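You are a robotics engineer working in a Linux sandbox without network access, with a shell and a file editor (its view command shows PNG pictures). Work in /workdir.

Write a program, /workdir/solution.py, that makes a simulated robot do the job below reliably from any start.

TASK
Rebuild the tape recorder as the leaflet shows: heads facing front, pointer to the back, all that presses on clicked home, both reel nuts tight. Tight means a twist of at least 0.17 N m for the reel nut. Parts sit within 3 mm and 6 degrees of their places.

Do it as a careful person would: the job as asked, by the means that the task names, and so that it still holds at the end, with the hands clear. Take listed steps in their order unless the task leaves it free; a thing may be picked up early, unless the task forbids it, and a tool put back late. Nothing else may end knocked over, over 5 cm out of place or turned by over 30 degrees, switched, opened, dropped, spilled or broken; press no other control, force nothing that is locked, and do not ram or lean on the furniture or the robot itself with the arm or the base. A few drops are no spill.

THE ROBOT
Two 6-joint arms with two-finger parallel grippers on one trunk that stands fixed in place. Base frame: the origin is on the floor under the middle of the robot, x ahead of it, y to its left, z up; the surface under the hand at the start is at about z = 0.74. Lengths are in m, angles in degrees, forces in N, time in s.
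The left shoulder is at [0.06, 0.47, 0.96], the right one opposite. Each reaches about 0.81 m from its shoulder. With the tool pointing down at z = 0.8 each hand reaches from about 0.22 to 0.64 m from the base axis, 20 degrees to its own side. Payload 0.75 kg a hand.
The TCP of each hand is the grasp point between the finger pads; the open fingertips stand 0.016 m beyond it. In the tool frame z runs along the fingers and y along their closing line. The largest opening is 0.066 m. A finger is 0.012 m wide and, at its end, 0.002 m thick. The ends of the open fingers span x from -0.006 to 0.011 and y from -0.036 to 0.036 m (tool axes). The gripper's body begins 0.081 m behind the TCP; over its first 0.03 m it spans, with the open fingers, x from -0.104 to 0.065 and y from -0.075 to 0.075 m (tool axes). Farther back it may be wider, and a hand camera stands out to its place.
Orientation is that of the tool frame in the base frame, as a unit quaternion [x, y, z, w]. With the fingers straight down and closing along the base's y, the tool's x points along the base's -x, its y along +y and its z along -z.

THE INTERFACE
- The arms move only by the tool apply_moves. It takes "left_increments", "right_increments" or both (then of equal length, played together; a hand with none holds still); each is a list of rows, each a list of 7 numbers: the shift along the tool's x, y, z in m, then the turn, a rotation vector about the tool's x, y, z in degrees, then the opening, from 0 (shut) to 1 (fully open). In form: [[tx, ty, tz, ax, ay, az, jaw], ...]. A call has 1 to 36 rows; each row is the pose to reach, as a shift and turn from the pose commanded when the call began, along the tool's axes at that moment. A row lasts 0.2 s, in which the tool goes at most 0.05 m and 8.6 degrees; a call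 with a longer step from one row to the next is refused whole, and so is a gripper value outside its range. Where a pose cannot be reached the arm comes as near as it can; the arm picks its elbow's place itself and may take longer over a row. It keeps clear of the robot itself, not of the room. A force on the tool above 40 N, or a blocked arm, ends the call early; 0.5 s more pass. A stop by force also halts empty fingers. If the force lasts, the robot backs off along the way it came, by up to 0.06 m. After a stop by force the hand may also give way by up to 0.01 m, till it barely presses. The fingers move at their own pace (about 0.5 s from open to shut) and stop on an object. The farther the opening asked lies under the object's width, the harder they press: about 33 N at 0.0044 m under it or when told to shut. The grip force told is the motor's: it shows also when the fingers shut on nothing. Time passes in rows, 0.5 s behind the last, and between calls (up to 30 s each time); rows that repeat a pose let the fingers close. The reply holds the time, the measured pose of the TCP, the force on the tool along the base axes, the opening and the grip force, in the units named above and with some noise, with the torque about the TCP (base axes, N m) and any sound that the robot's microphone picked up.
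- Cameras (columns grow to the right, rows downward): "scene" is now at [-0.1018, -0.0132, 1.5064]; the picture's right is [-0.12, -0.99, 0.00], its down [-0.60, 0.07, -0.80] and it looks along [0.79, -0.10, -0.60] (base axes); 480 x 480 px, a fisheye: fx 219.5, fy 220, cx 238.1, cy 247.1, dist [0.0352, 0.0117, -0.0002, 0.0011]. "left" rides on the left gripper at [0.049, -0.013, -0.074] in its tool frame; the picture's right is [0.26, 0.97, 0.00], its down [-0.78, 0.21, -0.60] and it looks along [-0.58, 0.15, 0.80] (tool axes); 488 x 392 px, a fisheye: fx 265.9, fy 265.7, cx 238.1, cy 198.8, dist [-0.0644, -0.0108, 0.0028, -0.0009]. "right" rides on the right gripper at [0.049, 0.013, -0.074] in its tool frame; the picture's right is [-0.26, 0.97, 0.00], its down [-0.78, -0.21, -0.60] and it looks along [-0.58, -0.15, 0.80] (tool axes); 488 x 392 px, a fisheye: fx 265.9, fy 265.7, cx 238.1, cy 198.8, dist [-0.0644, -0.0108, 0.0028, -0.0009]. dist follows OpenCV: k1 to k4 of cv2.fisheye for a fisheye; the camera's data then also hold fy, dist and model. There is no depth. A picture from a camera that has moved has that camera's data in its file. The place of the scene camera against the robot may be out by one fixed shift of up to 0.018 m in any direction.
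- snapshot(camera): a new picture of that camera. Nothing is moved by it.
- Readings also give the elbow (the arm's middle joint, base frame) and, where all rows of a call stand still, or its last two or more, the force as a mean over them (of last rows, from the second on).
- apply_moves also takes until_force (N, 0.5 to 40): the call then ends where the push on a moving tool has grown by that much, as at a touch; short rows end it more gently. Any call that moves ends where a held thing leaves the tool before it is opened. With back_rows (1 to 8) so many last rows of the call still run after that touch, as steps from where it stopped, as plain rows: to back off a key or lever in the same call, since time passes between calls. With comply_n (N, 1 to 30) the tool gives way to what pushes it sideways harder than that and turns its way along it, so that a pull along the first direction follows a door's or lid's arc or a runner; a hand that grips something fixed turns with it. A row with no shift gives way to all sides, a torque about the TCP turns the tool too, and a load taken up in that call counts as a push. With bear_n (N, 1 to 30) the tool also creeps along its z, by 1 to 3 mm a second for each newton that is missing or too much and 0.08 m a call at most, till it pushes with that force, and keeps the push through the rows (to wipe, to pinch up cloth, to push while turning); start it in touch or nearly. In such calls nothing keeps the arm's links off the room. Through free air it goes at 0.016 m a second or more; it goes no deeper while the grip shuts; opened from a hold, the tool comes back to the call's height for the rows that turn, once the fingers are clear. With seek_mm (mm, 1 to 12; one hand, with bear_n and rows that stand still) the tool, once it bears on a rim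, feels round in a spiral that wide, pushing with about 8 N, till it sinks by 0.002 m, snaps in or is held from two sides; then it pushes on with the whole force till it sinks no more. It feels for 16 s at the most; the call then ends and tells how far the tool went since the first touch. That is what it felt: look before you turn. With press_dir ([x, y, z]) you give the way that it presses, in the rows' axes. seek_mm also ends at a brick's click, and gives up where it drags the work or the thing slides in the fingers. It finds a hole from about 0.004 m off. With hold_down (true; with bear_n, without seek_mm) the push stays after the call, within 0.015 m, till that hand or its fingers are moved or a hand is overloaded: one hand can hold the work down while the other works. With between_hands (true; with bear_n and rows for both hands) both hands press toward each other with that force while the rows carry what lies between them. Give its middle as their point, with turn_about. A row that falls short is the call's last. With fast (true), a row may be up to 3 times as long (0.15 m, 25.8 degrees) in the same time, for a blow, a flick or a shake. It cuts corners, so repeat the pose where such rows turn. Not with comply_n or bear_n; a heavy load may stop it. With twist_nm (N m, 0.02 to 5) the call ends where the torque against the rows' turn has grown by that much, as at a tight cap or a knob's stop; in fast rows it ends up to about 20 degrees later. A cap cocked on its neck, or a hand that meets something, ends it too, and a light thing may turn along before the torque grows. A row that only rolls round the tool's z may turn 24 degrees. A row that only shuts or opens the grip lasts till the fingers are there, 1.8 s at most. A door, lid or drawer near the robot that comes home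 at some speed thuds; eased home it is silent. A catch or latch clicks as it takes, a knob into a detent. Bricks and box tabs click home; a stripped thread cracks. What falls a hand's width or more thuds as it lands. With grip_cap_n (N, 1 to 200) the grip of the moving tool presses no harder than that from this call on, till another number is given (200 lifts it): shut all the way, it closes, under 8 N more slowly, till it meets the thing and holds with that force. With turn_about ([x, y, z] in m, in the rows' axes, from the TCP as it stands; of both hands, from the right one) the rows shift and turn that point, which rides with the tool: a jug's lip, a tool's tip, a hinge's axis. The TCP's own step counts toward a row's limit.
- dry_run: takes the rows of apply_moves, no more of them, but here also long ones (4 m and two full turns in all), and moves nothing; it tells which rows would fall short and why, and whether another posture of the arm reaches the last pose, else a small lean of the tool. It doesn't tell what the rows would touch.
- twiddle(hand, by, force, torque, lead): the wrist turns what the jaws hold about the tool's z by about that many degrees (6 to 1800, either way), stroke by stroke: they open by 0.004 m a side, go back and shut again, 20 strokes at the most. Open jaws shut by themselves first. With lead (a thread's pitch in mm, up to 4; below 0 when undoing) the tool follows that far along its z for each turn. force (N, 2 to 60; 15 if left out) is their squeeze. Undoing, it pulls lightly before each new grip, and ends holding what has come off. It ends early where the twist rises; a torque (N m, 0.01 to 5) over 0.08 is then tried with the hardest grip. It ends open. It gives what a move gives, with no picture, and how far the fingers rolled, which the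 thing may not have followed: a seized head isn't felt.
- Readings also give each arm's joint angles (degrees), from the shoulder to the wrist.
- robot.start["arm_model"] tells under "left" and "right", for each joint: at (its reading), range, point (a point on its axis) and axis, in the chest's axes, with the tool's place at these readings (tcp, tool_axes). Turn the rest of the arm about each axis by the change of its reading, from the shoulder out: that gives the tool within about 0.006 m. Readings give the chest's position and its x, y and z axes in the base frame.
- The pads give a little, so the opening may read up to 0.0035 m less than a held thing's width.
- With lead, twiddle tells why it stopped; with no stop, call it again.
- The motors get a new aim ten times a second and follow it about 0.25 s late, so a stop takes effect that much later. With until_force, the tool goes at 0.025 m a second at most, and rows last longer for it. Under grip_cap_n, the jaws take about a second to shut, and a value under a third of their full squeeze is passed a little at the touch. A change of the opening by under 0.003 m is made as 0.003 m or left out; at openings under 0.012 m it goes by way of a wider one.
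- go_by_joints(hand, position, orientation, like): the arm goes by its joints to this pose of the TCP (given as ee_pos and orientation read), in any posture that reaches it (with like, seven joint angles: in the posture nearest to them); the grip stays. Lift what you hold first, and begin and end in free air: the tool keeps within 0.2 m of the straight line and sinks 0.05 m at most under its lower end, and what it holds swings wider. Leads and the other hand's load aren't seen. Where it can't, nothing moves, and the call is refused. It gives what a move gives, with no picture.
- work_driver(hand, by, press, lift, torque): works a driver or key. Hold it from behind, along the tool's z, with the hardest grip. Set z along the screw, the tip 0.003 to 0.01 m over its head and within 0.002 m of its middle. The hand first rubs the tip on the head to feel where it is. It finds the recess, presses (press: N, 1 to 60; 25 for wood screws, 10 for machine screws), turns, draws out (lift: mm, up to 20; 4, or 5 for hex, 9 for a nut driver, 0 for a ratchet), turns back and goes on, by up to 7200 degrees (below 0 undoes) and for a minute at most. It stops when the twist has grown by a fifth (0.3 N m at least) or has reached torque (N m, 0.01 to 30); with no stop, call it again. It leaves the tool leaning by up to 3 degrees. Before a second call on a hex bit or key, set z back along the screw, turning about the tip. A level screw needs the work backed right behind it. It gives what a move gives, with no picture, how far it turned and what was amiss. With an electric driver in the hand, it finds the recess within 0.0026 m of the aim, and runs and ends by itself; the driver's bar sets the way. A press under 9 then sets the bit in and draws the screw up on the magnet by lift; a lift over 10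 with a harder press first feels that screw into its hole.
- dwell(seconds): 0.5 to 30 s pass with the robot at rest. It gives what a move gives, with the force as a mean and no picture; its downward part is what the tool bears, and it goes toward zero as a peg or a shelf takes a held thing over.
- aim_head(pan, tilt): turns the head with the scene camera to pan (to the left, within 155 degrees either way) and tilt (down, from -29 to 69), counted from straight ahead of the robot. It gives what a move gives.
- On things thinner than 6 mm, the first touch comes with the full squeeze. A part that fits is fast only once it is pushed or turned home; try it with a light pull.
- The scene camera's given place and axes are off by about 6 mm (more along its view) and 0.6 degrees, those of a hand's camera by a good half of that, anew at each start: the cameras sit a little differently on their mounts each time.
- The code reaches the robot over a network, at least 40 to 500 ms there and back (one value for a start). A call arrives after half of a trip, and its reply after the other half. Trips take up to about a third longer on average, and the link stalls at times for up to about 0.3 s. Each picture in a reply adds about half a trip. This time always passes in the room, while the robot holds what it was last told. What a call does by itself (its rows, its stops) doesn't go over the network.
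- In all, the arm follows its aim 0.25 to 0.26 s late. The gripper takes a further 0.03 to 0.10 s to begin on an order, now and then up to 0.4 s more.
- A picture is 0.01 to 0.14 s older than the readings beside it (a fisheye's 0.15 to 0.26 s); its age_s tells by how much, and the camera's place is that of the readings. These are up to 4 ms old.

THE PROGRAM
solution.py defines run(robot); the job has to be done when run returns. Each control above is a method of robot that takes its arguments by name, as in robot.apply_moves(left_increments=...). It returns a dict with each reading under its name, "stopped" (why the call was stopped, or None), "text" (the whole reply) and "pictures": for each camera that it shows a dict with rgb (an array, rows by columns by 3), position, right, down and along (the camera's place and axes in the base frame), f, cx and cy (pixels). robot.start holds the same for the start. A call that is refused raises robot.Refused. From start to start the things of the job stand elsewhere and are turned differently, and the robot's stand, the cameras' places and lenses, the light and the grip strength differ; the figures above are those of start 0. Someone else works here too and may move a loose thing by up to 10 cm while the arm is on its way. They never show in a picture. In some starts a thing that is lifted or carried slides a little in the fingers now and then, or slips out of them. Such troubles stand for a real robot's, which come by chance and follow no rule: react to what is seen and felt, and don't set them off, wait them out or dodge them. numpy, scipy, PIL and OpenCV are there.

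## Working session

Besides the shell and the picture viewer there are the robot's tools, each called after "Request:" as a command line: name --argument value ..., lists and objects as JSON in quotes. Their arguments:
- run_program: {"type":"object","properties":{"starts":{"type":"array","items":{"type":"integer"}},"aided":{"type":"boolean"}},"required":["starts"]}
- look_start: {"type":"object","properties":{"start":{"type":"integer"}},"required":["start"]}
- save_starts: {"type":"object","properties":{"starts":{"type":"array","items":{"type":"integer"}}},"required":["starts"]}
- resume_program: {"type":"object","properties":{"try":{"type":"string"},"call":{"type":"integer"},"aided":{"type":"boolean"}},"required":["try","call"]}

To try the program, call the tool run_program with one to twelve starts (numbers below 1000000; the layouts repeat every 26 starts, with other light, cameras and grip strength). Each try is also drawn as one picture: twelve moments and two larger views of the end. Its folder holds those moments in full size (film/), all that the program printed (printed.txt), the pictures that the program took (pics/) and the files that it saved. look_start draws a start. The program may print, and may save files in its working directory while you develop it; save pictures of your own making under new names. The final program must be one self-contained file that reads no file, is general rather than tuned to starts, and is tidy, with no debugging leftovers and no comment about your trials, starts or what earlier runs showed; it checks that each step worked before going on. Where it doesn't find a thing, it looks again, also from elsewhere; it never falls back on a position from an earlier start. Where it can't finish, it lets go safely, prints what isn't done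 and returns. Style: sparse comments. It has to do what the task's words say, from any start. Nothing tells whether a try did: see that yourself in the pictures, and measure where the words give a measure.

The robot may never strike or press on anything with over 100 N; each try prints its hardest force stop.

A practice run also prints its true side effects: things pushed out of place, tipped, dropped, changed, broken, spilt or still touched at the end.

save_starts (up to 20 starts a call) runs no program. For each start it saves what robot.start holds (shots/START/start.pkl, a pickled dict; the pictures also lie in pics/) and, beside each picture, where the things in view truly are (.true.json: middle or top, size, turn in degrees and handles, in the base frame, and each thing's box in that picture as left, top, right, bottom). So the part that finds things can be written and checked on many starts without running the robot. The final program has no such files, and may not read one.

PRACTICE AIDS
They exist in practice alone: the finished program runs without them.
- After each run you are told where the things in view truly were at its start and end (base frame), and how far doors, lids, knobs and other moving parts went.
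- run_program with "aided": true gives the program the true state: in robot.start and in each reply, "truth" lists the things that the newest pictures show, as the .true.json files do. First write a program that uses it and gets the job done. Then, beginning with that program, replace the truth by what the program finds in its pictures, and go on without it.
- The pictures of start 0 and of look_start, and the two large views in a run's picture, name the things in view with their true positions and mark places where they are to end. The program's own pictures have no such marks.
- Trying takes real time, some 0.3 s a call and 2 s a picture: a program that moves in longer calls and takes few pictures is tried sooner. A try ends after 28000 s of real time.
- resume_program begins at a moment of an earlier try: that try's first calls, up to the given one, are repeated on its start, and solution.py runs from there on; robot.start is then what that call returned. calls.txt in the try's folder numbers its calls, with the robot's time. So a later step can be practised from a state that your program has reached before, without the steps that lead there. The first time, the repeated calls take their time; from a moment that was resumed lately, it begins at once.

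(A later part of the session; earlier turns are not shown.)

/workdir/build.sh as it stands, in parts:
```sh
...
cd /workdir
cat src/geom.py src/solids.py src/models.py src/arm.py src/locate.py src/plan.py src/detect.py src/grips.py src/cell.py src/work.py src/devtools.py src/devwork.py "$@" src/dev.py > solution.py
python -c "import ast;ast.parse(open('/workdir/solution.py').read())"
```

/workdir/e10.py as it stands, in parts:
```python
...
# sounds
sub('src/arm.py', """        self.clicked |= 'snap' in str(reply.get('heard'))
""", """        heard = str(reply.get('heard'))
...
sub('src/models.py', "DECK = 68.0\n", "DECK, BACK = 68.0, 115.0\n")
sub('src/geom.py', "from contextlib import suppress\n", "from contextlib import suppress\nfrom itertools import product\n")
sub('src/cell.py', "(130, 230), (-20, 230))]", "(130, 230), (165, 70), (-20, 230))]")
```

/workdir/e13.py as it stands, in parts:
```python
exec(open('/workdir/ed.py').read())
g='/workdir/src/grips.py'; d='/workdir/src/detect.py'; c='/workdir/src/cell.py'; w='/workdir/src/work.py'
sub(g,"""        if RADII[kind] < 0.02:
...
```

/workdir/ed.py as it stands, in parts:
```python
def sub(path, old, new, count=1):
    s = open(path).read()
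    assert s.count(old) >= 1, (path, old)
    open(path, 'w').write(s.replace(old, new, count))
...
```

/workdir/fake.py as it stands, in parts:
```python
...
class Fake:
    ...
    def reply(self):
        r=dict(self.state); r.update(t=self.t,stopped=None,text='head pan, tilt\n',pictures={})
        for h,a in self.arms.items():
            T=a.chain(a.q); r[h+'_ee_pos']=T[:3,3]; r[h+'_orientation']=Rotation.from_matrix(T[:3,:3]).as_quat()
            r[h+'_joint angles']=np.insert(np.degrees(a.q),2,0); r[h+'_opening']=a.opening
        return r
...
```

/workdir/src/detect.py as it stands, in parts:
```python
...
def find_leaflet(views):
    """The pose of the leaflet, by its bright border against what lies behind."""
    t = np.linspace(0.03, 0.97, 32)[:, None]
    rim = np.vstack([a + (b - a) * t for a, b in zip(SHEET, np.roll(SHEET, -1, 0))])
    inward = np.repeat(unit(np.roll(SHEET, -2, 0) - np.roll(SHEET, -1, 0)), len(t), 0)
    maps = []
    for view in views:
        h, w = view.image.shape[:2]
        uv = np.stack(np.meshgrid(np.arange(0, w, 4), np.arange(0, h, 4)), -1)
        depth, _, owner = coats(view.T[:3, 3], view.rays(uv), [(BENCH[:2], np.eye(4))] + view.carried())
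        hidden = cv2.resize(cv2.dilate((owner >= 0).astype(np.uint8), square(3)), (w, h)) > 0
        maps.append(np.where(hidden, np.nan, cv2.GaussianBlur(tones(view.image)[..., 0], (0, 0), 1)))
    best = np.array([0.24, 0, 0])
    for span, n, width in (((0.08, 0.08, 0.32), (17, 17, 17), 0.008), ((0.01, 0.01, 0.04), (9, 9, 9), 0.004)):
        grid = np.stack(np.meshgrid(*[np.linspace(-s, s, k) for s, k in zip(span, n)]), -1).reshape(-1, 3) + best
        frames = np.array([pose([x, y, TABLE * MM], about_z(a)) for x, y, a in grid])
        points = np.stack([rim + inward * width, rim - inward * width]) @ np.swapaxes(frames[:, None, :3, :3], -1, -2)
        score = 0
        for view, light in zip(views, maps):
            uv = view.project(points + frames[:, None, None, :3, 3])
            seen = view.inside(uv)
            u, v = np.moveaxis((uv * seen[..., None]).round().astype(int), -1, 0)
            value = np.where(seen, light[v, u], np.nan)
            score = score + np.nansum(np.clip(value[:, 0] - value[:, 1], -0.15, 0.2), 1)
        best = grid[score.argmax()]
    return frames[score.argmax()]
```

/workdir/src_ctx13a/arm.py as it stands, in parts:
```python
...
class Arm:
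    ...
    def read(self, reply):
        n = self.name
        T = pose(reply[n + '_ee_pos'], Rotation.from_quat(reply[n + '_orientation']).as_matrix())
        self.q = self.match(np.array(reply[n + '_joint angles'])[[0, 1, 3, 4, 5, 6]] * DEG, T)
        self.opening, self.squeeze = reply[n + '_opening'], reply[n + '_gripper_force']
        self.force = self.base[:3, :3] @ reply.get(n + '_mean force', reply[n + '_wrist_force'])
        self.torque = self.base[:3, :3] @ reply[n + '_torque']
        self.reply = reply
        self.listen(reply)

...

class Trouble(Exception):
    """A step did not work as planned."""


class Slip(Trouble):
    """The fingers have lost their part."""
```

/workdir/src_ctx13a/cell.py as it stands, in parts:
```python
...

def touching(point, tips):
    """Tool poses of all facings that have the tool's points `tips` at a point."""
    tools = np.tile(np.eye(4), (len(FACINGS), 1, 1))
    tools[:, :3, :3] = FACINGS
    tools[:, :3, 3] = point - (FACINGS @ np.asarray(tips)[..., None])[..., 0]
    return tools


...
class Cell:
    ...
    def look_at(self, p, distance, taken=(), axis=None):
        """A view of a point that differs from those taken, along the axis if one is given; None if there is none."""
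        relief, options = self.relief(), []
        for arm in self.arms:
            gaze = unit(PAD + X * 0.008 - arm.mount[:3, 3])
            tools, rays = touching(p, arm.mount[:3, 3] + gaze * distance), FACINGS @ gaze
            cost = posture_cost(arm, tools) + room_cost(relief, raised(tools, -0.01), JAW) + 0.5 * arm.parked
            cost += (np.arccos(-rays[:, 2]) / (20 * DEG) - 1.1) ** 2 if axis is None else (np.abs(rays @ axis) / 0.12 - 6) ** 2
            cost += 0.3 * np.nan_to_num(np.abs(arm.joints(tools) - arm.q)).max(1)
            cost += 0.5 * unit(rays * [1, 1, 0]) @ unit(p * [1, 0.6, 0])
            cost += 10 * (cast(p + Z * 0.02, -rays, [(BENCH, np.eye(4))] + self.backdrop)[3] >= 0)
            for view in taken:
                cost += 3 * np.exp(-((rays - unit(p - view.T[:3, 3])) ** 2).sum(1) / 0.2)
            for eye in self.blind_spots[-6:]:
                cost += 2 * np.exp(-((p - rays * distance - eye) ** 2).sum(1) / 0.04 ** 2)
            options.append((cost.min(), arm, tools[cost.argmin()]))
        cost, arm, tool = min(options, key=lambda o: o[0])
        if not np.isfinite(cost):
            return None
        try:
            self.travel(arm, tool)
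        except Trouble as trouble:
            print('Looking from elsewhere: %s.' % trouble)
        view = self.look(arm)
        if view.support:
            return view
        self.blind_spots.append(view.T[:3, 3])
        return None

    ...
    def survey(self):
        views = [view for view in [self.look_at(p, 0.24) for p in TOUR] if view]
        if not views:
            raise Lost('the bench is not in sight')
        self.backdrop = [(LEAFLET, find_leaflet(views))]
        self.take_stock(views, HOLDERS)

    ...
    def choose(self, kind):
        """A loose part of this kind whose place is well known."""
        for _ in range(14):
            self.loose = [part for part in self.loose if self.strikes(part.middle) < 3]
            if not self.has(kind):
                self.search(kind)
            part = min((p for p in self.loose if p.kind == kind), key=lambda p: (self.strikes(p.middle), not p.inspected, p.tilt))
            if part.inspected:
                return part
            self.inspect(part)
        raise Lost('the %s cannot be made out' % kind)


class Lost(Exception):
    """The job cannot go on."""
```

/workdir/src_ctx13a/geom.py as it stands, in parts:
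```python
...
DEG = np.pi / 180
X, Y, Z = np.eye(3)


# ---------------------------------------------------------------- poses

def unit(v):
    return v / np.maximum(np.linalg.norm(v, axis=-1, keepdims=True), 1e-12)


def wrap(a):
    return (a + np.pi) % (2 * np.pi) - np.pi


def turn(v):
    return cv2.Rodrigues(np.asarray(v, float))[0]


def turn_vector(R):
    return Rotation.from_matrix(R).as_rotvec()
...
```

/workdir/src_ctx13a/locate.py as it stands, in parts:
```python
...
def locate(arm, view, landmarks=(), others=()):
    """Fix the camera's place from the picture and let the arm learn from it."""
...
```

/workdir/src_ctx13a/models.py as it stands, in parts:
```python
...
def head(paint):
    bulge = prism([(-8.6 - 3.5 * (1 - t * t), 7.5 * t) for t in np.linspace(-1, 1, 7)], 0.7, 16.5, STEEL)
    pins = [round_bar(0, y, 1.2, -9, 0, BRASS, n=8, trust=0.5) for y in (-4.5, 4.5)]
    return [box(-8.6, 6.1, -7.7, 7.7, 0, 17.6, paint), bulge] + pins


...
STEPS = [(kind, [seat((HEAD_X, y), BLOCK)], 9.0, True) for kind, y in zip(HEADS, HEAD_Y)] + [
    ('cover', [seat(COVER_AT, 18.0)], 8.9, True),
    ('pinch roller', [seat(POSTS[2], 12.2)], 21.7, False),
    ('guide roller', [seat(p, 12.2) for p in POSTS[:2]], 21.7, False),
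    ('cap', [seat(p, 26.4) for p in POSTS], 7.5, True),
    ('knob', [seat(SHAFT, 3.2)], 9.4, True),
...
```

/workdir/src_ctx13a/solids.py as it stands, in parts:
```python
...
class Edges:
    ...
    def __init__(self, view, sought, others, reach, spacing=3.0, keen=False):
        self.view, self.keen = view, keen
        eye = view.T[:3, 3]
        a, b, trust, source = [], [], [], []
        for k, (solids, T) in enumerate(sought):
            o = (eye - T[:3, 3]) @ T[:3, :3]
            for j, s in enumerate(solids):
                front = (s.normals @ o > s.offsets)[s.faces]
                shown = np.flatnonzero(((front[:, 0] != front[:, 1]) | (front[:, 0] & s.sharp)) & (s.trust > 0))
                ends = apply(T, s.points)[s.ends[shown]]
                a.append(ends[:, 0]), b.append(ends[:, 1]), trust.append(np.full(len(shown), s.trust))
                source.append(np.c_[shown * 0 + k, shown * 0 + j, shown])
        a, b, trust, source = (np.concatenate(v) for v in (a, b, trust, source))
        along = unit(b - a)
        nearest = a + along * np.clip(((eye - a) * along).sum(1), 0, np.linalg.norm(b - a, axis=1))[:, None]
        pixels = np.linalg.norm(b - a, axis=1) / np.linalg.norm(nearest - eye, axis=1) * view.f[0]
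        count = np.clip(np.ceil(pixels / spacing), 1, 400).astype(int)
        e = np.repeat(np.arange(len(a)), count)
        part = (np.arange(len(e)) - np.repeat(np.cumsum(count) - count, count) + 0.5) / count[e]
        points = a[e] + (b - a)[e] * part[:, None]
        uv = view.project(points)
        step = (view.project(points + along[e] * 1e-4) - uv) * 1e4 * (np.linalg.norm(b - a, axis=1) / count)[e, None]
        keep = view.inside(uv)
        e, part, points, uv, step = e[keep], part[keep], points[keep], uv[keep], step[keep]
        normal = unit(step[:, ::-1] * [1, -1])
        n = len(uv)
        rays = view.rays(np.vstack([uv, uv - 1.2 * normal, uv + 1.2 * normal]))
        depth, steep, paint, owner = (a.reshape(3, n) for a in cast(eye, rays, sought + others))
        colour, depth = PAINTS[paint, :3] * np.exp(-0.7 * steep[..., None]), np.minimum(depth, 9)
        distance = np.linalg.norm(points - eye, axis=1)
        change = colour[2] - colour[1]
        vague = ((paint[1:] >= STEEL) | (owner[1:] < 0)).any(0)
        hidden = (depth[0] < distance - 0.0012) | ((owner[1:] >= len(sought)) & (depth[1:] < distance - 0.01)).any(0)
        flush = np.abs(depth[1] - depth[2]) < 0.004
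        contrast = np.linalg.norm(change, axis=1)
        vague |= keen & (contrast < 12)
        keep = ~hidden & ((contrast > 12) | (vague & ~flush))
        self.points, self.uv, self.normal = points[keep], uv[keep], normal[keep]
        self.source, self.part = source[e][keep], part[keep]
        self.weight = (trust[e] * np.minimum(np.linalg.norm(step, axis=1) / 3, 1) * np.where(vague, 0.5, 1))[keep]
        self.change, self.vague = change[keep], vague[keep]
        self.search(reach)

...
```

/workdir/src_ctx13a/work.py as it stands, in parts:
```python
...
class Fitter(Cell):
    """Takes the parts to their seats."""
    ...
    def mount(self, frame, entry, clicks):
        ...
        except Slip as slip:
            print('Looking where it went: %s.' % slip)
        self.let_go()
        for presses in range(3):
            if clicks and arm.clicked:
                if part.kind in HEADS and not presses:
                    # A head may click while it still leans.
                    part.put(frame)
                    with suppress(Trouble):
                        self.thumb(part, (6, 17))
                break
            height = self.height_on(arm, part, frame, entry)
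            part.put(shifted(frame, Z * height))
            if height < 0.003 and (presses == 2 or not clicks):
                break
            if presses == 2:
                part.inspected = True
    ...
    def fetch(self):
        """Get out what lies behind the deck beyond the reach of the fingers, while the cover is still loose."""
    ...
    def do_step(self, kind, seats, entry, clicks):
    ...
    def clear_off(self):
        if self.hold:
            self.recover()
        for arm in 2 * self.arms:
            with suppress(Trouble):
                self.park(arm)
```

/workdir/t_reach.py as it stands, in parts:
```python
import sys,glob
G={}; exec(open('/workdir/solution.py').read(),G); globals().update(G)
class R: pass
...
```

```bash
cd /workdir; cat src/plan.py src/grips.py
```

```text
# ---------------------------------------------------------------- room for the hand

PAD = np.array([4.3, 0, 13.5]) * MM
DOWN = np.diag([-1.0, 1, -1])


def facing(heading, lean=0.0):
    """Tool axes: fingers down, leaning forward along the heading, the camera behind them."""
    return about_z(heading) @ about_y(-lean) @ DOWN


def hull_points(a, b, step):
    """Points on the skin between two rectangles (z, x0, x1, y0, y1), in mm."""
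    points = []
    for t in np.linspace(0, 1, int(abs(a[0] - b[0]) / step) + 2):
        z, x0, x1, y0, y1 = np.array(a) + (np.array(b) - a) * t
        x, y = np.meshgrid(np.linspace(x0, x1, int((x1 - x0) / step) + 2), np.linspace(y0, y1, int((y1 - y0) / step) + 2))
        skin = np.ones(x.shape, bool)
        skin[1:-1, 1:-1] = t == 0
        points.append(np.c_[x[skin], y[skin], np.full(skin.sum(), z)])
    return np.vstack(points) * MM


TIP_POINTS = hull_points((16, -0.6, 9.2, 0, 1.7), (0, -6.5, 12.3, 1.6, 8.8), 3.5)
SHANK_POINTS = np.vstack([hull_points((-4, -8, 13, 2, 10.6), (-38, -20.3, 19.7, 5.4, 25.7), 6),
                          hull_points((-40, -21, 28, 6, 27), (-70, -28, 28, 7, 28), 9)])
BODY_POINTS = np.vstack([hull_points((-70, 43, 65, -26, 26), (-92, 43, 65, -26, 26), 9),
                         hull_points((-75, -26, 20, -75, 75), (-102, -26, 20, -75, 75), 12),
                         hull_points((-97, -105, -30, -23, 23), (-135, -105, -30, -23, 23), 12),
                         hull_points((-135, -40, 40, -35, 35), (-230, -40, 40, -35, 35), 24)])


def both_sides(points, opening):
    points = points + [0, opening / 2, 0]
    return np.vstack([points, points * [1, -1, 1]])


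class Relief:
    """The height of all that stands on the table, per millimetre, widened by three margins."""

    corner, size = np.array([-0.42, -0.64]), (800, 1280)

    def __init__(self, placed):
        z = np.full(self.size, TABLE * MM, np.float32)
        for p in sorted((apply(T, s.points) for solids, T in placed for s in solids), key=lambda p: p[:, 2].max()):
            cells = ((p[:, :2] - self.corner) / MM).round().astype(np.int32)[:, ::-1]
            cv2.fillConvexPoly(z, cv2.convexHull(np.ascontiguousarray(cells)), float(p[:, 2].max()))
        self.maps = [cv2.dilate(z, cv2.getStructuringElement(cv2.MORPH_ELLIPSE, (k, k))) for k in (3, 9)]
        self.maps.append(cv2.dilate(z, np.ones((25, 25), np.uint8)))

    def height(self, points, margin):
        i = np.clip(((points[..., :2] - self.corner) / MM + 0.5).astype(int), 0, np.array(self.size) - 1)
        return self.maps[margin][i[..., 0], i[..., 1]]

    def room(self, tools, points, margin):
        """For each tool pose, the least height of these tool points over the relief."""
        if tools.ndim == 3 and len(tools) > 200:
            return np.concatenate([self.room(half, points, margin) for half in np.array_split(tools, 2)])
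        p = points @ np.swapaxes(tools[..., :3, :3], -1, -2) + tools[..., None, :3, 3]
        return (p[..., 2] - self.height(p, margin)).min(-1)


def posture_cost(arm, tools):
    """What it costs the arm to stand at these poses; infinite where it can't, or can't rise from them."""
    q = arm.joints(tools)
    above = tools.copy()
    above[..., 2, 3] += 0.04
    free = np.minimum(q - JOINT_LOW, JOINT_HIGH - q) / DEG
    cost = np.clip(1 - free / [15, 16, 24, 15, 17, 12], 0, 1) ** 2 @ [1, 1.5, 2.2, 1, 1.3, 0.8] + 0.1 * q[..., 3] ** 2 + 0.03 * q[..., 5] ** 2
    return np.where((free > 0).all(-1) & arm.reaches(above, 3 * DEG), cost, np.inf)


def room_cost(relief, tools, opening):
    """What it costs to have the hand at these poses for lack of room; infinite where it would hit something."""
    tips, shanks = both_sides(TIP_POINTS, opening), both_sides(SHANK_POINTS, opening)
    cost = np.where(relief.room(tools, tips, 0) > -0.0003, 0.0, np.inf)
    for points, margin, least, ample, price in (
            (shanks, 0, 0.001, 0.001, 0), (BODY_POINTS, 0, 0.003, 0.016, 0.6), (BODY_POINTS, 1, -1, 0.008, 2.5),
            (np.vstack([tips, shanks]), 1, -1, 0, 0.6), (BODY_POINTS, 2, -1, 0.008, 0.6)):
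        live = np.isfinite(cost)
        room = relief.room(tools[live], points, margin)
        cost[live] += np.where(room < least, np.inf, price * np.clip((ample - room) / 0.008, 0, 1))
    return cost


def paced(path, tools, step):
    """Joint readings at even steps along a path, easing in and out."""
    length = np.maximum(np.linalg.norm(np.diff(tools[:, :3, 3], axis=0), axis=1) / step,
                        np.abs(np.diff(path, axis=0)).max(1) / (6.5 * DEG))
    s = np.r_[0, np.cumsum(length + 1e-6)]
    speed = np.minimum(1, 0.35 * np.minimum(np.arange(1, int(s[-1]) + 5), np.arange(int(s[-1]) + 4, 0, -1)))
    at = np.cumsum(speed) * s[-1] / speed.sum()
    return np.stack([np.interp(at, s, path[:, j]) for j in range(6)], 1)


def route(arm, goal, relief, outline, step, margin=0.014):
    """Joint readings to the goal: straight up, over all that is in the way, and straight down."""
    def rise(T):
        lift = np.clip(margin - relief.room(T, outline, 2), 0, 0.12)
        tools = np.array([shifted(T, Z * h) for h in np.linspace(0, lift, int(lift / 0.005) + 1)])
        return arm.joints(tools[:max(1, np.cumprod(arm.reaches(tools, 8 * DEG)).sum())])
    up, down = rise(arm.place(arm.q)), rise(nudged(goal, -arm.drift))
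    if np.isnan(down).any():
        raise Trouble('the %s hand cannot reach its goal' % arm.name)
    up[0] = arm.q
    n = int(np.abs(down[-1] - up[-1]).max() / DEG) + 2
    cruise = np.linspace(up[-1], down[-1], n)
    way = np.cumsum(np.linalg.norm(np.diff([arm.place(q)[:3, 3] for q in [cruise[0], *cruise]], axis=0), axis=1))
    ramp, lift = 2 * np.maximum(np.abs(way - way[:, None]) - 0.02, 0), np.zeros(n)
    for _ in range(25):
        raised = cruise - np.outer(lift, np.eye(6)[1])
        short = margin - 0.004 - relief.room(np.array([arm.place(q) for q in raised]), outline, 2)
        if short.max() < 0:
            break
        lift = (lift + np.where(short > 0, np.clip(short, 0.008, 0.03), 0) - ramp).max(1)
    path = np.vstack([up, raised, down[::-1]])
    return paced(path, np.array([arm.place(q) for q in path]), step)


# ---------------------------------------------------------------- choosing grips

# Where the fingers can take each kind: heading (degrees), middle and width (mm).
HOLDS = {
    **dict.fromkeys(HEADS, [(a, (-1.2, 0, 10.5), 15.4) for a in (0, 180)] + [(a, (-3, 0, 10.5), 18.2) for a in (90, 270)]),
    'cover': [(a, (0, 0, 7.5), 37.4) for a in (90, 270)], 'pinch roller': [(0, (0, 0, 7), 26)],
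    'guide roller': [(0, (0, 0, 7), 19.5)], 'cap': [(0, (0, 0, 6), 14.7)], 'knob': [(0, (0, 0, 9.5), 22)],
    'platform': [(0, (0, 0, 6.5), 52.2)], 'nut': [(0, (0, 0, 9), 24.4)],
    **{kind: [(a + b, (*ring(0, 0, 2.5, 0, 1, a * DEG)[0, :2], 6), width) for a in (0, 120, 240) for b in (0, 180)]
       for kind, width in zip(REELS, (56, 43.8))}}
ROUND = [kind for kind in HOLDS if len(HOLDS[kind]) == 1]
PICK_GAP, DROP_GAP = 0.011, 0.007
REGRIP_COST = 2.0


def spins(n, first=0.0):
    return np.array([pose(R=about_z(first + 2 * np.pi * i / n)) for i in range(n)])


def grips_of(kind, cramped):
    """Tool poses in the part's frame, the widths that they hold and their cost; off-centre ones too if cramped."""
    holds = [(about_z(a * DEG), middle, width, 0) for a, middle, width in HOLDS[kind]]
    if RADII[kind] < 0.025:
        low, high = POINTS[kind][:, 2].min() / MM, POINTS[kind][:, 2].max() / MM
        holds.append((turn(X * np.pi / 2), (0, 0, (low + high) / 2), high - low, 1.0))
    offsets = [(0, 0, 0)] + cramped * [(x, 0, z) for x, z in ((0, 3), (3.5, 0), (-3.5, 0), (3.5, 3), (-3.5, 3))]
    if kind == 'cover' and cramped:
        # Fingers that lean across it keep clear of the deck, but may tip it over.
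        holds = [(R @ turn(X * a * DEG), (0, y, 7.8), width, (a / 6) ** 2 + abs(y) / 25)
                 for R, _, width, _ in holds for a in (0, 6, -6, 11, -11) for y in (0, 35, -35)]
        offsets = offsets[:1]
    leans = [facing(0, a * DEG) for a in range(-180, 180, 5)]
    table = [(pose(np.array(middle) * MM - R @ L @ (PAD + np.array(d) * MM), R @ L), width * MM, cost + 0.25 * np.linalg.norm(d))
             for R, middle, width, cost in holds for d in offsets for L in leans]
    return [np.array(column) for column in zip(*table)]


def outline_of(kind, grip):
    """Points along the edges of a held part, in the tool's frame."""
    ends = np.vstack([s.points[s.ends] for s in BULKS[kind]])
    points = ends[:, 0] + (ends[:, 1] - ends[:, 0]) * np.linspace(0, 1, 9)[:, None, None]
    return apply(inv(grip), points.reshape(-1, 3))


def handling(arm, frames, grips, widths, relief, slack):
    """The cost of holding a part at each of these poses by each grip."""
    upward = frames[:, None, 2:3, :3] @ grips[:, :3, :3]
    i, j = np.nonzero((upward[..., 0, 2] < -0.15) & (np.abs(upward[..., 0, 1]) < 0.65))
    tools = frames[i] @ grips[j]
    cost = posture_cost(arm, tools) + (np.arccos(-tools[:, 2, 2].clip(-1, 1)) / (45 * DEG)) ** 2 + 8 * tools[:, 2, 1] ** 2
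    cost += 1.5 * (1 + tools[:, 2, :3] @ arm.gaze) ** 2
    for width in np.unique(widths):
        live = np.isfinite(cost) & (widths[j] == width)
        cost[live] += room_cost(relief, tools[live], min(width + slack, JAW))
    table = np.full(upward.shape[:2], np.inf)
    table[i, j] = cost
    return table


def free_spots(kind, relief, between):
    """Level places where a part can be put down; `between` is the y that both arms reach equally."""
    grid = np.stack(np.meshgrid(np.arange(-0.17, 0.125, 0.01), np.arange(-0.36, 0.365, 0.01), [0]), -1).reshape(-1, 3)
    around = grid[:, None] + np.vstack([ring(0, 0, r, 0, 24) for r in np.linspace(0, min(RADII[kind], 0.027) + 0.012, 8)])
    heights = relief.height(around, 1)
    grid[:, 2] = heights.max(1)
    grid = grid[np.ptp(heights, axis=1) < 0.0002]
    wishes = [(-0.155, between + d, 0) for d in (0, 0.07, -0.07)]
    wishes += [(x, s * y, 0) for x, y in ((-0.13, 0.22), (-0.02, 0.21), (-0.12, 0.32)) for s in (1, -1)]
    if kind in HEADS:
        wishes += [(x, y, DECK * MM) for x, y in ((-0.09, 0.06), (-0.09, -0.045), (0.005, 0.118), (0.005, -0.118))]
    if kind == 'cover':
        wishes += [(x, y, DECK * MM) for x, y in ((0, 0), (0.01, 0.02), (0.01, -0.02))]
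    spots = []
    for wish in wishes:
        level = grid[np.abs(grid[:, 2] - wish[2]) < 0.0002]
        if len(level):
            spots.append(level[np.linalg.norm(level - wish, axis=1).argmin()])
    return np.unique(spots, axis=0)


def has_room(kind, frame, relief):
    """Whether a large part, put on a free spot, lies flat with nothing else under it."""
    if RADII[kind] < 0.03:
        return True
    rim = outline_of(kind, np.eye(4))[::3]
    sole = np.vstack([rim * [k, k, 0] for k in (0.3, 0.55, 0.8, 1.08)])
    return abs(frame[2, 2]) > 0.9 and np.ptp(relief.height(apply(frame, sole), 1)) < 0.0002


def layovers(kind, spots, relief):
    """Poses in which a part can be left, as groups of equivalent frames."""
    if kind in HEADS:
        ways = [[S[:3, :3] @ turn(X * a * DEG)] for a in (90, -90, 180) for S in spins(24)]
    elif kind not in ROUND:
        ways = [[S[:3, :3]] for S in spins(24)]
    else:
        ways = [spins(24)[:, :3, :3]]
        ways += [S[:3, :3] @ about_y(np.pi / 2) @ spins(4)[:, :3, :3] for S in spins(12)]
        ways += [ways[0] @ about_y(np.pi)] * (kind not in SYMMETRIC)
    groups = [[resting(kind, R, p[2] / MM, p, Z) for R in way] for p in spots for way in ways]
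    groups = [g for g in groups if has_room(kind, g[0], relief)]
    return np.array([T for g in groups for T in g]).reshape(-1, 4, 4), np.cumsum([0] + [len(g) for g in groups])[:-1]


def unoriented(kind, frames):
    """The knob has to stand before its pointer can be read."""
    return (kind == 'knob') & (frames[..., 2, 2] < 0.99)


def best_stroke(arms, frame, relief, whim):
    """The arm, the first grip and the angle of a long and easy clockwise turn of the nut at this frame."""
    grips, widths, extra = grips_of('nut', False)
    steep = (extra == 0) & (grips[:, 2, 2] < -0.5)
    grips, turns, strokes = grips[steep], spins(36)[::-1], []
    for arm in arms:
        cost = handling(arm, frame @ turns, grips, widths[steep], relief, 0.008) + whim((1, len(grips)))
        q = np.nan_to_num(arm.joints((frame @ turns)[:, None] @ grips))
        worst, onward = cost, np.where(np.abs(q - np.roll(q, 1, 0)).max(2) < 30 * DEG, cost, np.inf)
        for n in range(1, 13):
            worst = np.maximum(worst, np.roll(onward, -n, 0))
            i, g = np.unravel_index(worst.argmin(), worst.shape)
            strokes.append((np.log(n) - 0.35 * worst[i, g], arm, turns[i] @ grips[g], n * 10 * DEG))
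    merit, *stroke = max(strokes, key=lambda s: s[0])
    if not np.isfinite(merit):
        raise Trouble('no hand can turn the nut')
    print('   stroke', stroke[0].name, describe(frame @ stroke[1]), 'span', stroke[2] / DEG, 'merit %.2f' % merit)  #D
    return stroke


def plan_move(arms, part, seats, relief, between, whim, cramped=False):
    """The next pick and place toward one of the seats: arm, grasp, release, width, and whether it ends seated."""
    kind, T = part.kind, part.T
    grips, widths, extra = grips_of(kind, cramped)
    turns = spins(24, np.arctan2(T[2, 1], T[2, 0])) if kind in ROUND else spins(1)
    here = T @ turns
    ends = turns if kind == 'knob' else spins(1 if kind in HEADS else 2 if kind == 'cover' else 24)
    there = np.concatenate([seat @ ends for seat in seats])
    start = np.array([handling(arm, here, grips, widths, relief, DROP_GAP if cramped else PICK_GAP) for arm in arms]) + extra
    start += whim((2, 1, len(grips)))
    used = (extra < 0.8) | np.isfinite(start).any((0, 1))
    grips, widths, extra, start = grips[used], widths[used], extra[used], start[..., used]
    goal = np.array([handling(arm, there, grips, widths, relief, DROP_GAP) for arm in arms]) + 2 * extra
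    if kind == 'nut':
        # It gets its first turn before it is let go.
        goal = np.maximum(goal, np.roll(goal.reshape(-1, len(ends), len(grips)), 2, 1).reshape(goal.shape))
    goal += whim((2, 1, len(grips))) + 1.5 * (1 + grips[:, 2, 2])
    direct = start + (goal if kind == 'knob' else goal.min(1, keepdims=True))
    a, k, g = np.unravel_index(direct.argmin(), direct.shape)
    cost = np.inf if unoriented(kind, T) else direct.min()
    move = arms[a], here[k] @ grips[g], there[k if kind == 'knob' else goal[a, :, g].argmin()] @ grips[g], widths[g], True
    if cost > REGRIP_COST + goal.min() + start.min():
        frames, first = layovers(kind, free_spots(kind, relief, between), relief)
        if len(first):
            each = np.array([handling(arm, frames, grips, widths, relief, PICK_GAP) for arm in arms])
            rest = np.minimum.reduceat(each, first, axis=1) + whim((1, len(first), 1))
            onward = goal.min(1, keepdims=True) + np.where(unoriented(kind, frames[first]), np.inf, 0)[:, None]
            for _ in range(3):
                value = REGRIP_COST + (rest + onward + extra).min((0, 2))
                onward = np.minimum(onward, (rest + value[:, None]).min(1, keepdims=True))
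            total = start.min(1)[:, None] + rest + value[:, None]
            if total.min() < cost:
                cost = total.min()
                a, n, g = np.unravel_index(total.argmin(), total.shape)
                frame = frames[first[n] + each[a, first[n]:np.r_[first, len(frames)][n + 1], g].argmin()]
                move = arms[a], here[start[a, :, g].argmin()] @ grips[g], frame @ grips[g], widths[g], False
    if np.isfinite(cost):
        print('   plan %s cost %.1f %s %s w %.0f' % (kind, cost, move[0].name, 'SEAT' if move[4] else 'rest', move[3] / MM), describe(move[1]), '->', describe(move[2]), 'cramped' * cramped)  #D
        roomy = np.isfinite(room_cost(relief, move[1][None], min(move[3] + PICK_GAP, JAW))[0])
        return (*move, PICK_GAP if roomy else DROP_GAP)
    if cramped:
        raise Trouble('no hand can take the %s to its place' % kind)
    return plan_move(arms, part, seats, relief, between, whim, True)


# The head cover, held by one end, reaches down behind the deck where the fingers do not.
RAKE_GRIPS = np.array([pose(np.array([0, -53, 7.5]) * MM - R @ PAD, R)
                       for R in (facing(np.sign(a) * np.pi / 2, a * DEG) for a in (-45, -40, 45, 50))])
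RAKE_END = np.array([(x, 62, z) for x in (-18.7, 18.7) for z in (15, 0)]) * MM
RAKE_WIDTH = HOLDS['cover'][0][2] * MM
HARD_GRASP = 9.0


def grasp_cost(arms, kind, T, relief, cramped=False):
    grips, widths, extra = grips_of(kind, cramped)
    frames = T @ spins(24, np.arctan2(T[2, 1], T[2, 0])) if kind in ROUND else T[None]
    return min((handling(arm, frames, grips, widths, relief, DROP_GAP if cramped else PICK_GAP) + extra).min() for arm in arms)


def stranded(arms, part, relief):
    """Whether a part lies so far behind the deck that the fingers can hardly get at it, or not after a slight push."""
    p = part.middle
    pushed = shifted(part.T, [0.003, -0.005 * np.sign(p[1]), 0])
    return p[0] > BACK * MM and abs(p[1]) < 0.26 and grasp_cost(arms, part.kind, pushed, relief, True) > HARD_GRASP


def best_raking(arm, grip, part, goal, relief):
    """The cost and the cover's poses of a stroke that draws a part to the nearest edge and along it to y = goal."""
    edge, floor = (MAT[1], TABLE) if part.middle[0] > (MAT[1] + 4) * MM else (BACK, 0)
    outline, best = outline_of('cover', grip), (np.inf, None)
    for heading, lean, roll in product(range(45, 81, 5), range(0, 21, 5), (0, 8)):
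        out = about_z(-arm.side * heading * DEG)[:, 0]
        R = facing(-arm.side * heading * DEG, lean * DEG) @ turn(-arm.side * roll * DEG * X) @ np.eye(3)[[2, 0, 1]]
        corners = RAKE_END @ R.T
        inmost = (edge + 4) * MM - corners[:, 0].min()
        first = part.middle + out * (RADII[part.kind] + 0.012) - corners[::2].mean(0)
        first[0], first[2] = max(first[0], inmost), (floor + 3.5) * MM - corners[:, 2].min()
        length = arm.side * (goal - first[1] - corners[::2, 1].mean()) - RADII[part.kind]
        ahead = np.arange(0, max(length, 0.02) + 0.01, 0.01)
        frames = np.array([pose([max(first[0] - d * out[0] / abs(out[1]), inmost), first[1] + arm.side * d, first[2]], R) for d in ahead])
        cost = posture_cost(arm, frames @ grip).max() + ((90 - heading) / 30) ** 2 + (lean / 20) ** 2 + (roll / 11) ** 2
        if cost < best[0] and relief.room(frames @ grip, outline, 0).min() > 0.002:
            best = min(best, (cost + room_cost(relief, frames @ grip, RAKE_WIDTH).max(), frames), key=lambda b: b[0])
    return best


def rake_goal(arms, part, side, relief):
    """The nearest y on this side where the part would be easy to take, and what taking it there would cost."""
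    places = [np.array([MAT[1] * MM + RADII[part.kind], side * y, 0]) for y in max(0.18, side * part.middle[1] + 0.04) + np.arange(5) * 0.02]
    costs = [grasp_cost(arms, part.kind, resting(part.kind, np.eye(3), TABLE, p, Z), relief)
             + 15 * abs(p[1] - part.middle[1]) for p in places]
    return places[np.argmin(costs)][1] + side * 0.01, min(costs)
```

```bash
cd /workdir; grep -h "^real" runs/018_start*/printed.txt | head -12; grep -h "^END" runs/018_start*/out.txt | cut -c1-100
cat > e.py <<'EOF'
exec(open('/workdir/ed.py').read())
sub('src/solids.py','''        a, b, trust, source = [], [], [], []
        for k, (solids, T) in enumerate(sought):
            o = (eye - T[:3, 3]) @ T[:3, :3]
            for j, s in enumerate(solids):''','''        a, b, trust = [], [], []
        for solids, T in sought:
            o = (eye - T[:3, 3]) @ T[:3, :3]
            for s in solids:''')
sub('src/solids.py','''                a.append(ends[:, 0]), b.append(ends[:, 1]), trust.append(np.full(len(shown), s.trust))
                source.append(np.c_[shown * 0 + k, shown * 0 + j, shown])
        a, b, trust, source = (np.concatenate(v) for v in (a, b, trust, source))''','''                a.append(ends[:, 0])
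                b.append(ends[:, 1])
                trust.append(np.full(len(shown), s.trust))
        a, b, trust = (np.concatenate(v) for v in (a, b, trust))''')
sub('src/solids.py','''        e, part, points, uv, step = e[keep], part[keep], points[keep], uv[keep], step[keep]''','''        e, points, uv, step = e[keep], points[keep], uv[keep], step[keep]''')
sub('src/solids.py','''        self.source, self.part = source[e][keep], part[keep]
''','')
sub('src/arm.py','''        self.opening, self.squeeze = reply[n + '_opening'], reply[n + '_gripper_force']
        self.force = self.base[:3, :3] @ reply.get(n + '_mean force', reply[n + '_wrist_force'])
        self.torque = self.base[:3, :3] @ reply[n + '_torque']
        self.reply = reply
''','''        self.opening, self.reply = reply[n + '_opening'], reply
        self.force = self.base[:3, :3] @ reply.get(n + '_mean force', reply[n + '_wrist_force'])  #D
        self.torque = self.base[:3, :3] @ reply[n + '_torque']  #D
''')
sub('src/arm.py','''class Trouble(Exception):
    """A step did not work as planned."""


class Slip(Trouble):
    """The fingers have lost their part."""
''','@@')
s=open('src/arm.py').read().replace('\n\n@@','')
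open('src/arm.py','w').write(s)
sub('src/cell.py','''

class Lost(Exception):
    """The job cannot go on."""
''','')
sub('src/geom.py','''X, Y, Z = np.eye(3)
''','''X, Y, Z = np.eye(3)


class Trouble(Exception):
    """A step did not work as planned."""


class Slip(Trouble):
    """The fingers have lost their part."""


class Lost(Exception):
    """The job cannot go on."""


# A fit to a picture that shows too little can fail outright; that, too, is worth another try.
MISHAPS = (Trouble, ValueError, IndexError, cv2.error)
''')
sub('src/cell.py','''        for _ in range(14):
            self.loose''','''        for _ in range(14):
            if max(arm.reply['t'] for arm in self.arms) > PATIENCE:
                raise Lost('the job has taken too long')
            self.loose''')
sub('src/cell.py','''

def touching(point''','''PATIENCE = 3600


def touching(point''')
s=open('src/work.py').read()
print(s.count('except Trouble as trouble:'), s.count('suppress(Trouble)'))
s=s.replace('except Trouble as trouble:','except MISHAPS as trouble:').replace('suppress(Trouble)','suppress(*MISHAPS)')
open('src/work.py','w').write(s)
EOF
python e.py
cat > src/main.py <<'EOF'


def run(robot):
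    fitter = Fitter(robot)
    try:
        fitter.survey()
        fitter.fetch()
        for step in STEPS:
            fitter.do_step(*step)
    except (Lost, *MISHAPS) as reason:
        print('Giving up: %s.' % reason)
    fitter.clear_off()
    print('Not done: %s.' % ', '.join(fitter.wanted) if fitter.wanted else 'The recorder is rebuilt.')
EOF
cat > src/head.py <<'EOF'
"""Rebuild the tape recorder in the order of its leaflet.

The hand cameras are matched to a model of the bench, which also calibrates the soft arms as they work. Each part is
found by its colours and edges, picked (turned over or passed to the other hand where needed), felt onto its post and
checked by its click or by sight. The nuts are screwed down stroke by stroke until they resist.
"""
EOF
cat > final.sh <<'EOF'
#!/bin/bash
cd /workdir
cat src/head.py src/geom.py src/solids.py src/models.py src/arm.py src/locate.py src/plan.py src/detect.py src/grips.py src/cell.py src/work.py src/main.py | grep -v '#D$' | python -c "
import sys,re
sys.stdout.write(re.sub(r'\n{4,}','\n\n\n',sys.stdin.read()))" > solution.py
python - <<'PY'
import ast,re,collections
s=open('/workdir/solution.py').read(); t=ast.parse(s)
loads=collections.Counter(n.id for n in ast.walk(t) if isinstance(n,ast.Name) and isinstance(n.ctx,ast.Load))
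attrs=collections.Counter(n.attr for n in ast.walk(t) if isinstance(n,ast.Attribute) and isinstance(n.ctx,ast.Load))
for n in ast.walk(t):
    if isinstance(n,(ast.FunctionDef,ast.ClassDef)) and not loads[n.name] and not attrs[n.name] and n.name not in('run','__init__'): print('unused def',n.name)
    if isinstance(n,ast.Attribute) and isinstance(n.ctx,ast.Store) and not attrs[n.attr]: print('unused attr',n.attr)
    if isinstance(n,ast.FunctionDef):
        l={m.id for m in ast.walk(n) if isinstance(m,ast.Name) and isinstance(m.ctx,ast.Load)}
        for v in {m.id for m in ast.walk(n) if isinstance(m,ast.Name) and isinstance(m.ctx,ast.Store)}|{a.arg for a in n.args.args}:
            if v not in l and v not in('_','self'): print('unused local',n.name,v)
for n in t.body:
    if isinstance(n,ast.Assign):
        for m in ast.walk(n):
            if isinstance(m,ast.Name) and isinstance(m.ctx,ast.Store) and not loads[m.id]: print('unused global',m.id)
import builtins,symtable
g={}; exec(s,g)
def walk(tb):
    for sy in tb.get_symbols():
        if sy.is_global() and sy.is_referenced() and sy.get_name() not in g and not hasattr(builtins,sy.get_name()): print('UNDEFINED',tb.get_name(),sy.get_name())
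    for c in tb.get_children(): walk(c)
walk(symtable.symtable(s,'s','exec'))
print(len(s.splitlines()),'lines; longest',max(map(len,s.splitlines())), sum(len(l)>130 for l in s.splitlines()))
PY
EOF
chmod +x final.sh; ./final.sh; grep -n "#" solution.py | cut -c1-160
```

```text
real 4719 cpu 316 calls 806 rss 502
real 4304 cpu 262 calls 843 rss 491
real 4884 cpu 242 calls 931 rss 429
real 4657 cpu 219 calls 901 rss 436
real 5431 cpu 495 calls 1156 rss 411
real 4636 cpu 295 calls 881 rss 454
real 4369 cpu 222 calls 859 rss 514
real 4542 cpu 250 calls 922 rss 440
real 4846 cpu 221 calls 855 rss 483
real 4486 cpu 306 calls 810 rss 492
real 5256 cpu 305 calls 1009 rss 506
real 4403 cpu 241 calls 786 rss 458
END [] t 1651.9
END [] t 1522.2
END [] t 1883.1
END [] t 1815.1
END [] t 1761.0
END [] t 1586.4
END [] t 1704.5
END [] t 1820.5
END [] t 1586.1
END [] t 2418.3
END [] t 1581.7
3 5
unused local find_leaflet depth
UNDEFINED top p
UNDEFINED top i
UNDEFINED top z
UNDEFINED top kind
UNDEFINED top solids
UNDEFINED top s
UNDEFINED top y
UNDEFINED top r
UNDEFINED top a
UNDEFINED top b
UNDEFINED top R
UNDEFINED top x
UNDEFINED top h
UNDEFINED top side
2306 lines; longest 145 18
33:# A fit to a picture that shows too little can fail outright; that, too, is worth another try.
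37:# ---------------------------------------------------------------- poses
89:# ---------------------------------------------------------------- shapes
91:# The colour of a level face, then how far its brightness and its tint vary with the light.
166:# ---------------------------------------------------------------- pictures
273:            # Shade and glare upset the colours: take any edge that runs the right way.
320:# ---------------------------------------------------------------- the bench, in mm
322:# The bench frame has its origin on the mat under the middle of the deck, x away from the robot.
381:# ---------------------------------------------------------------- the parts, in mm, standing as they do when fitted
437:# The leaflet's order: the kind, its seats, how far above its seat it meets its post (mm), and whether it clicks home.
448:# A nut's seat is the start of its thread.
452:# ---------------------------------------------------------------- arms
481:        # Six joint offsets, then a nudge of the whole arm about its shoulder.
689:# ---------------------------------------------------------------- finding the bench
774:# ---------------------------------------------------------------- room for the hand
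893:# ---------------------------------------------------------------- finding the parts
900:# A coat is a paint on a level, a sloping or an upright face.
1035:# A large shape finds more to agree with by chance.
1057:    # A roller looks alike from both ends; one that has toppled off the mat points away from it.
1193:    # Shadows and stains have no sharp outline.
1234:        # A large part that has been dropped may lie propped up on one side.
1371:# ---------------------------------------------------------------- choosing grips
1373:# Where the fingers can take each kind: heading (degrees), middle and width (mm).
1398:        # Fingers that lean across it keep clear of the deck, but may tip it over.
1513:        # It gets its first turn before it is let go.
1543:# The head cover, held by one end, reaches down behind the deck where the fingers do not.
1592:# ---------------------------------------------------------------- looking and moving about
1752:            # Only a look at its ends tells which way a cap lies.
1793:# ---------------------------------------------------------------- picking and fitting
1910:        # A shiny part shows few edges; one that has been found here again is taken to be there.
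2021:                # So short a drop can only be told from the level of the top, felt beside the hole.
2094:                    # A head may click while it still leans.
```

```bash
cd /workdir; sed -i 's/        depth, _, owner = coats(view.T\[:3, 3\], view.rays(uv), \[(BENCH\[:2\], np.eye(4))\] + view.carried())/        owner = coats(view.T[:3, 3], view.rays(uv), [(BENCH[:2], np.eye(4))] + view.carried())[2]/' src/detect.py; ./final.sh | grep -v "UNDEFINED top"; grep -n -E "\.force|\.torque|\.squeeze|STAT|DEV|tell|truth|open\(" solution.py | cut -c1-140; awk 'length>135 {print FILENAME": "FNR": "length}' solution.py | head; sed -n 1,40p solution.py; tail -32 solution.py; cp solution.py final_v1.py
```

```text
2306 lines; longest 145 18
493:        """The tool in the base frame, as the motors tell it."""
1752:            # Only a look at its ends tells which way a cap lies.
1987:        """Take a part that has found its post down to its seat; tells whether it is far enough on to be let go."""
solution.py: 395: 139
solution.py: 842: 142
solution.py: 961: 141
solution.py: 1192: 136
solution.py: 1577: 138
solution.py: 1586: 141
solution.py: 1862: 137
solution.py: 1909: 142
solution.py: 1960: 138
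solution.py: 1999: 143
"""Rebuild the tape recorder in the order of its leaflet.

The hand cameras are matched to a model of the bench, which also calibrates the soft arms as they work. Each part is
found by its colours and edges, picked (turned over or passed to the other hand where needed), felt onto its post and
checked by its click or by sight. The nuts are screwed down stroke by stroke until they resist.
"""
from collections import Counter
from contextlib import suppress
from itertools import product

import cv2
import numpy as np
from scipy import ndimage, optimize
from scipy.spatial.transform import Rotation

MM = 1e-3
DEG = np.pi / 180
X, Y, Z = np.eye(3)


class Trouble(Exception):
    """A step did not work as planned."""


class Slip(Trouble):
    """The fingers have lost their part."""


class Lost(Exception):
    """The job cannot go on."""


# A fit to a picture that shows too little can fail outright; that, too, is worth another try.
MISHAPS = (Trouble, ValueError, IndexError, cv2.error)


# ---------------------------------------------------------------- poses

def unit(v):
    return v / np.maximum(np.linalg.norm(v, axis=-1, keepdims=True), 1e-12)
            except MISHAPS as trouble:
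                print('Trying again: %s.' % trouble)
                self.recover()
        raise Lost('a nut could not be tightened')

    def do_step(self, kind, seats, entry, clicks):
        while seats:
            part = self.fit(kind, seats, entry, clicks)
            seats = [seat for seat in seats if np.linalg.norm(seat[:2, 3] - part.T[:2, 3]) > 0.01]
            if kind == 'nut':
                self.tighten(part)
            self.wanted.remove(kind)

    def clear_off(self):
        if self.hold:
            self.recover()
        for arm in 2 * self.arms:
            with suppress(*MISHAPS):
                self.park(arm)


def run(robot):
    fitter = Fitter(robot)
    try:
        fitter.survey()
        fitter.fetch()
        for step in STEPS:
            fitter.do_step(*step)
    except (Lost, *MISHAPS) as reason:
        print('Giving up: %s.' % reason)
    fitter.clear_off()
    print('Not done: %s.' % ', '.join(fitter.wanted) if fitter.wanted else 'The recorder is rebuilt.')
```

```bash
cd /workdir; cat > e.py <<'EOF'
exec(open('/workdir/ed.py').read())
sub('src/work.py','''            self.wanted.remove(kind)
''','''            self.wanted.remove(kind)
            print('Fitted: %s.' % kind)
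''')
EOF
python e.py; ./final.sh | grep -v "UNDEFINED top"; cp solution.py final_v1.py; rm -rf src_v1; cp -r src src_v1
```

```text
2307 lines; longest 145 18
```

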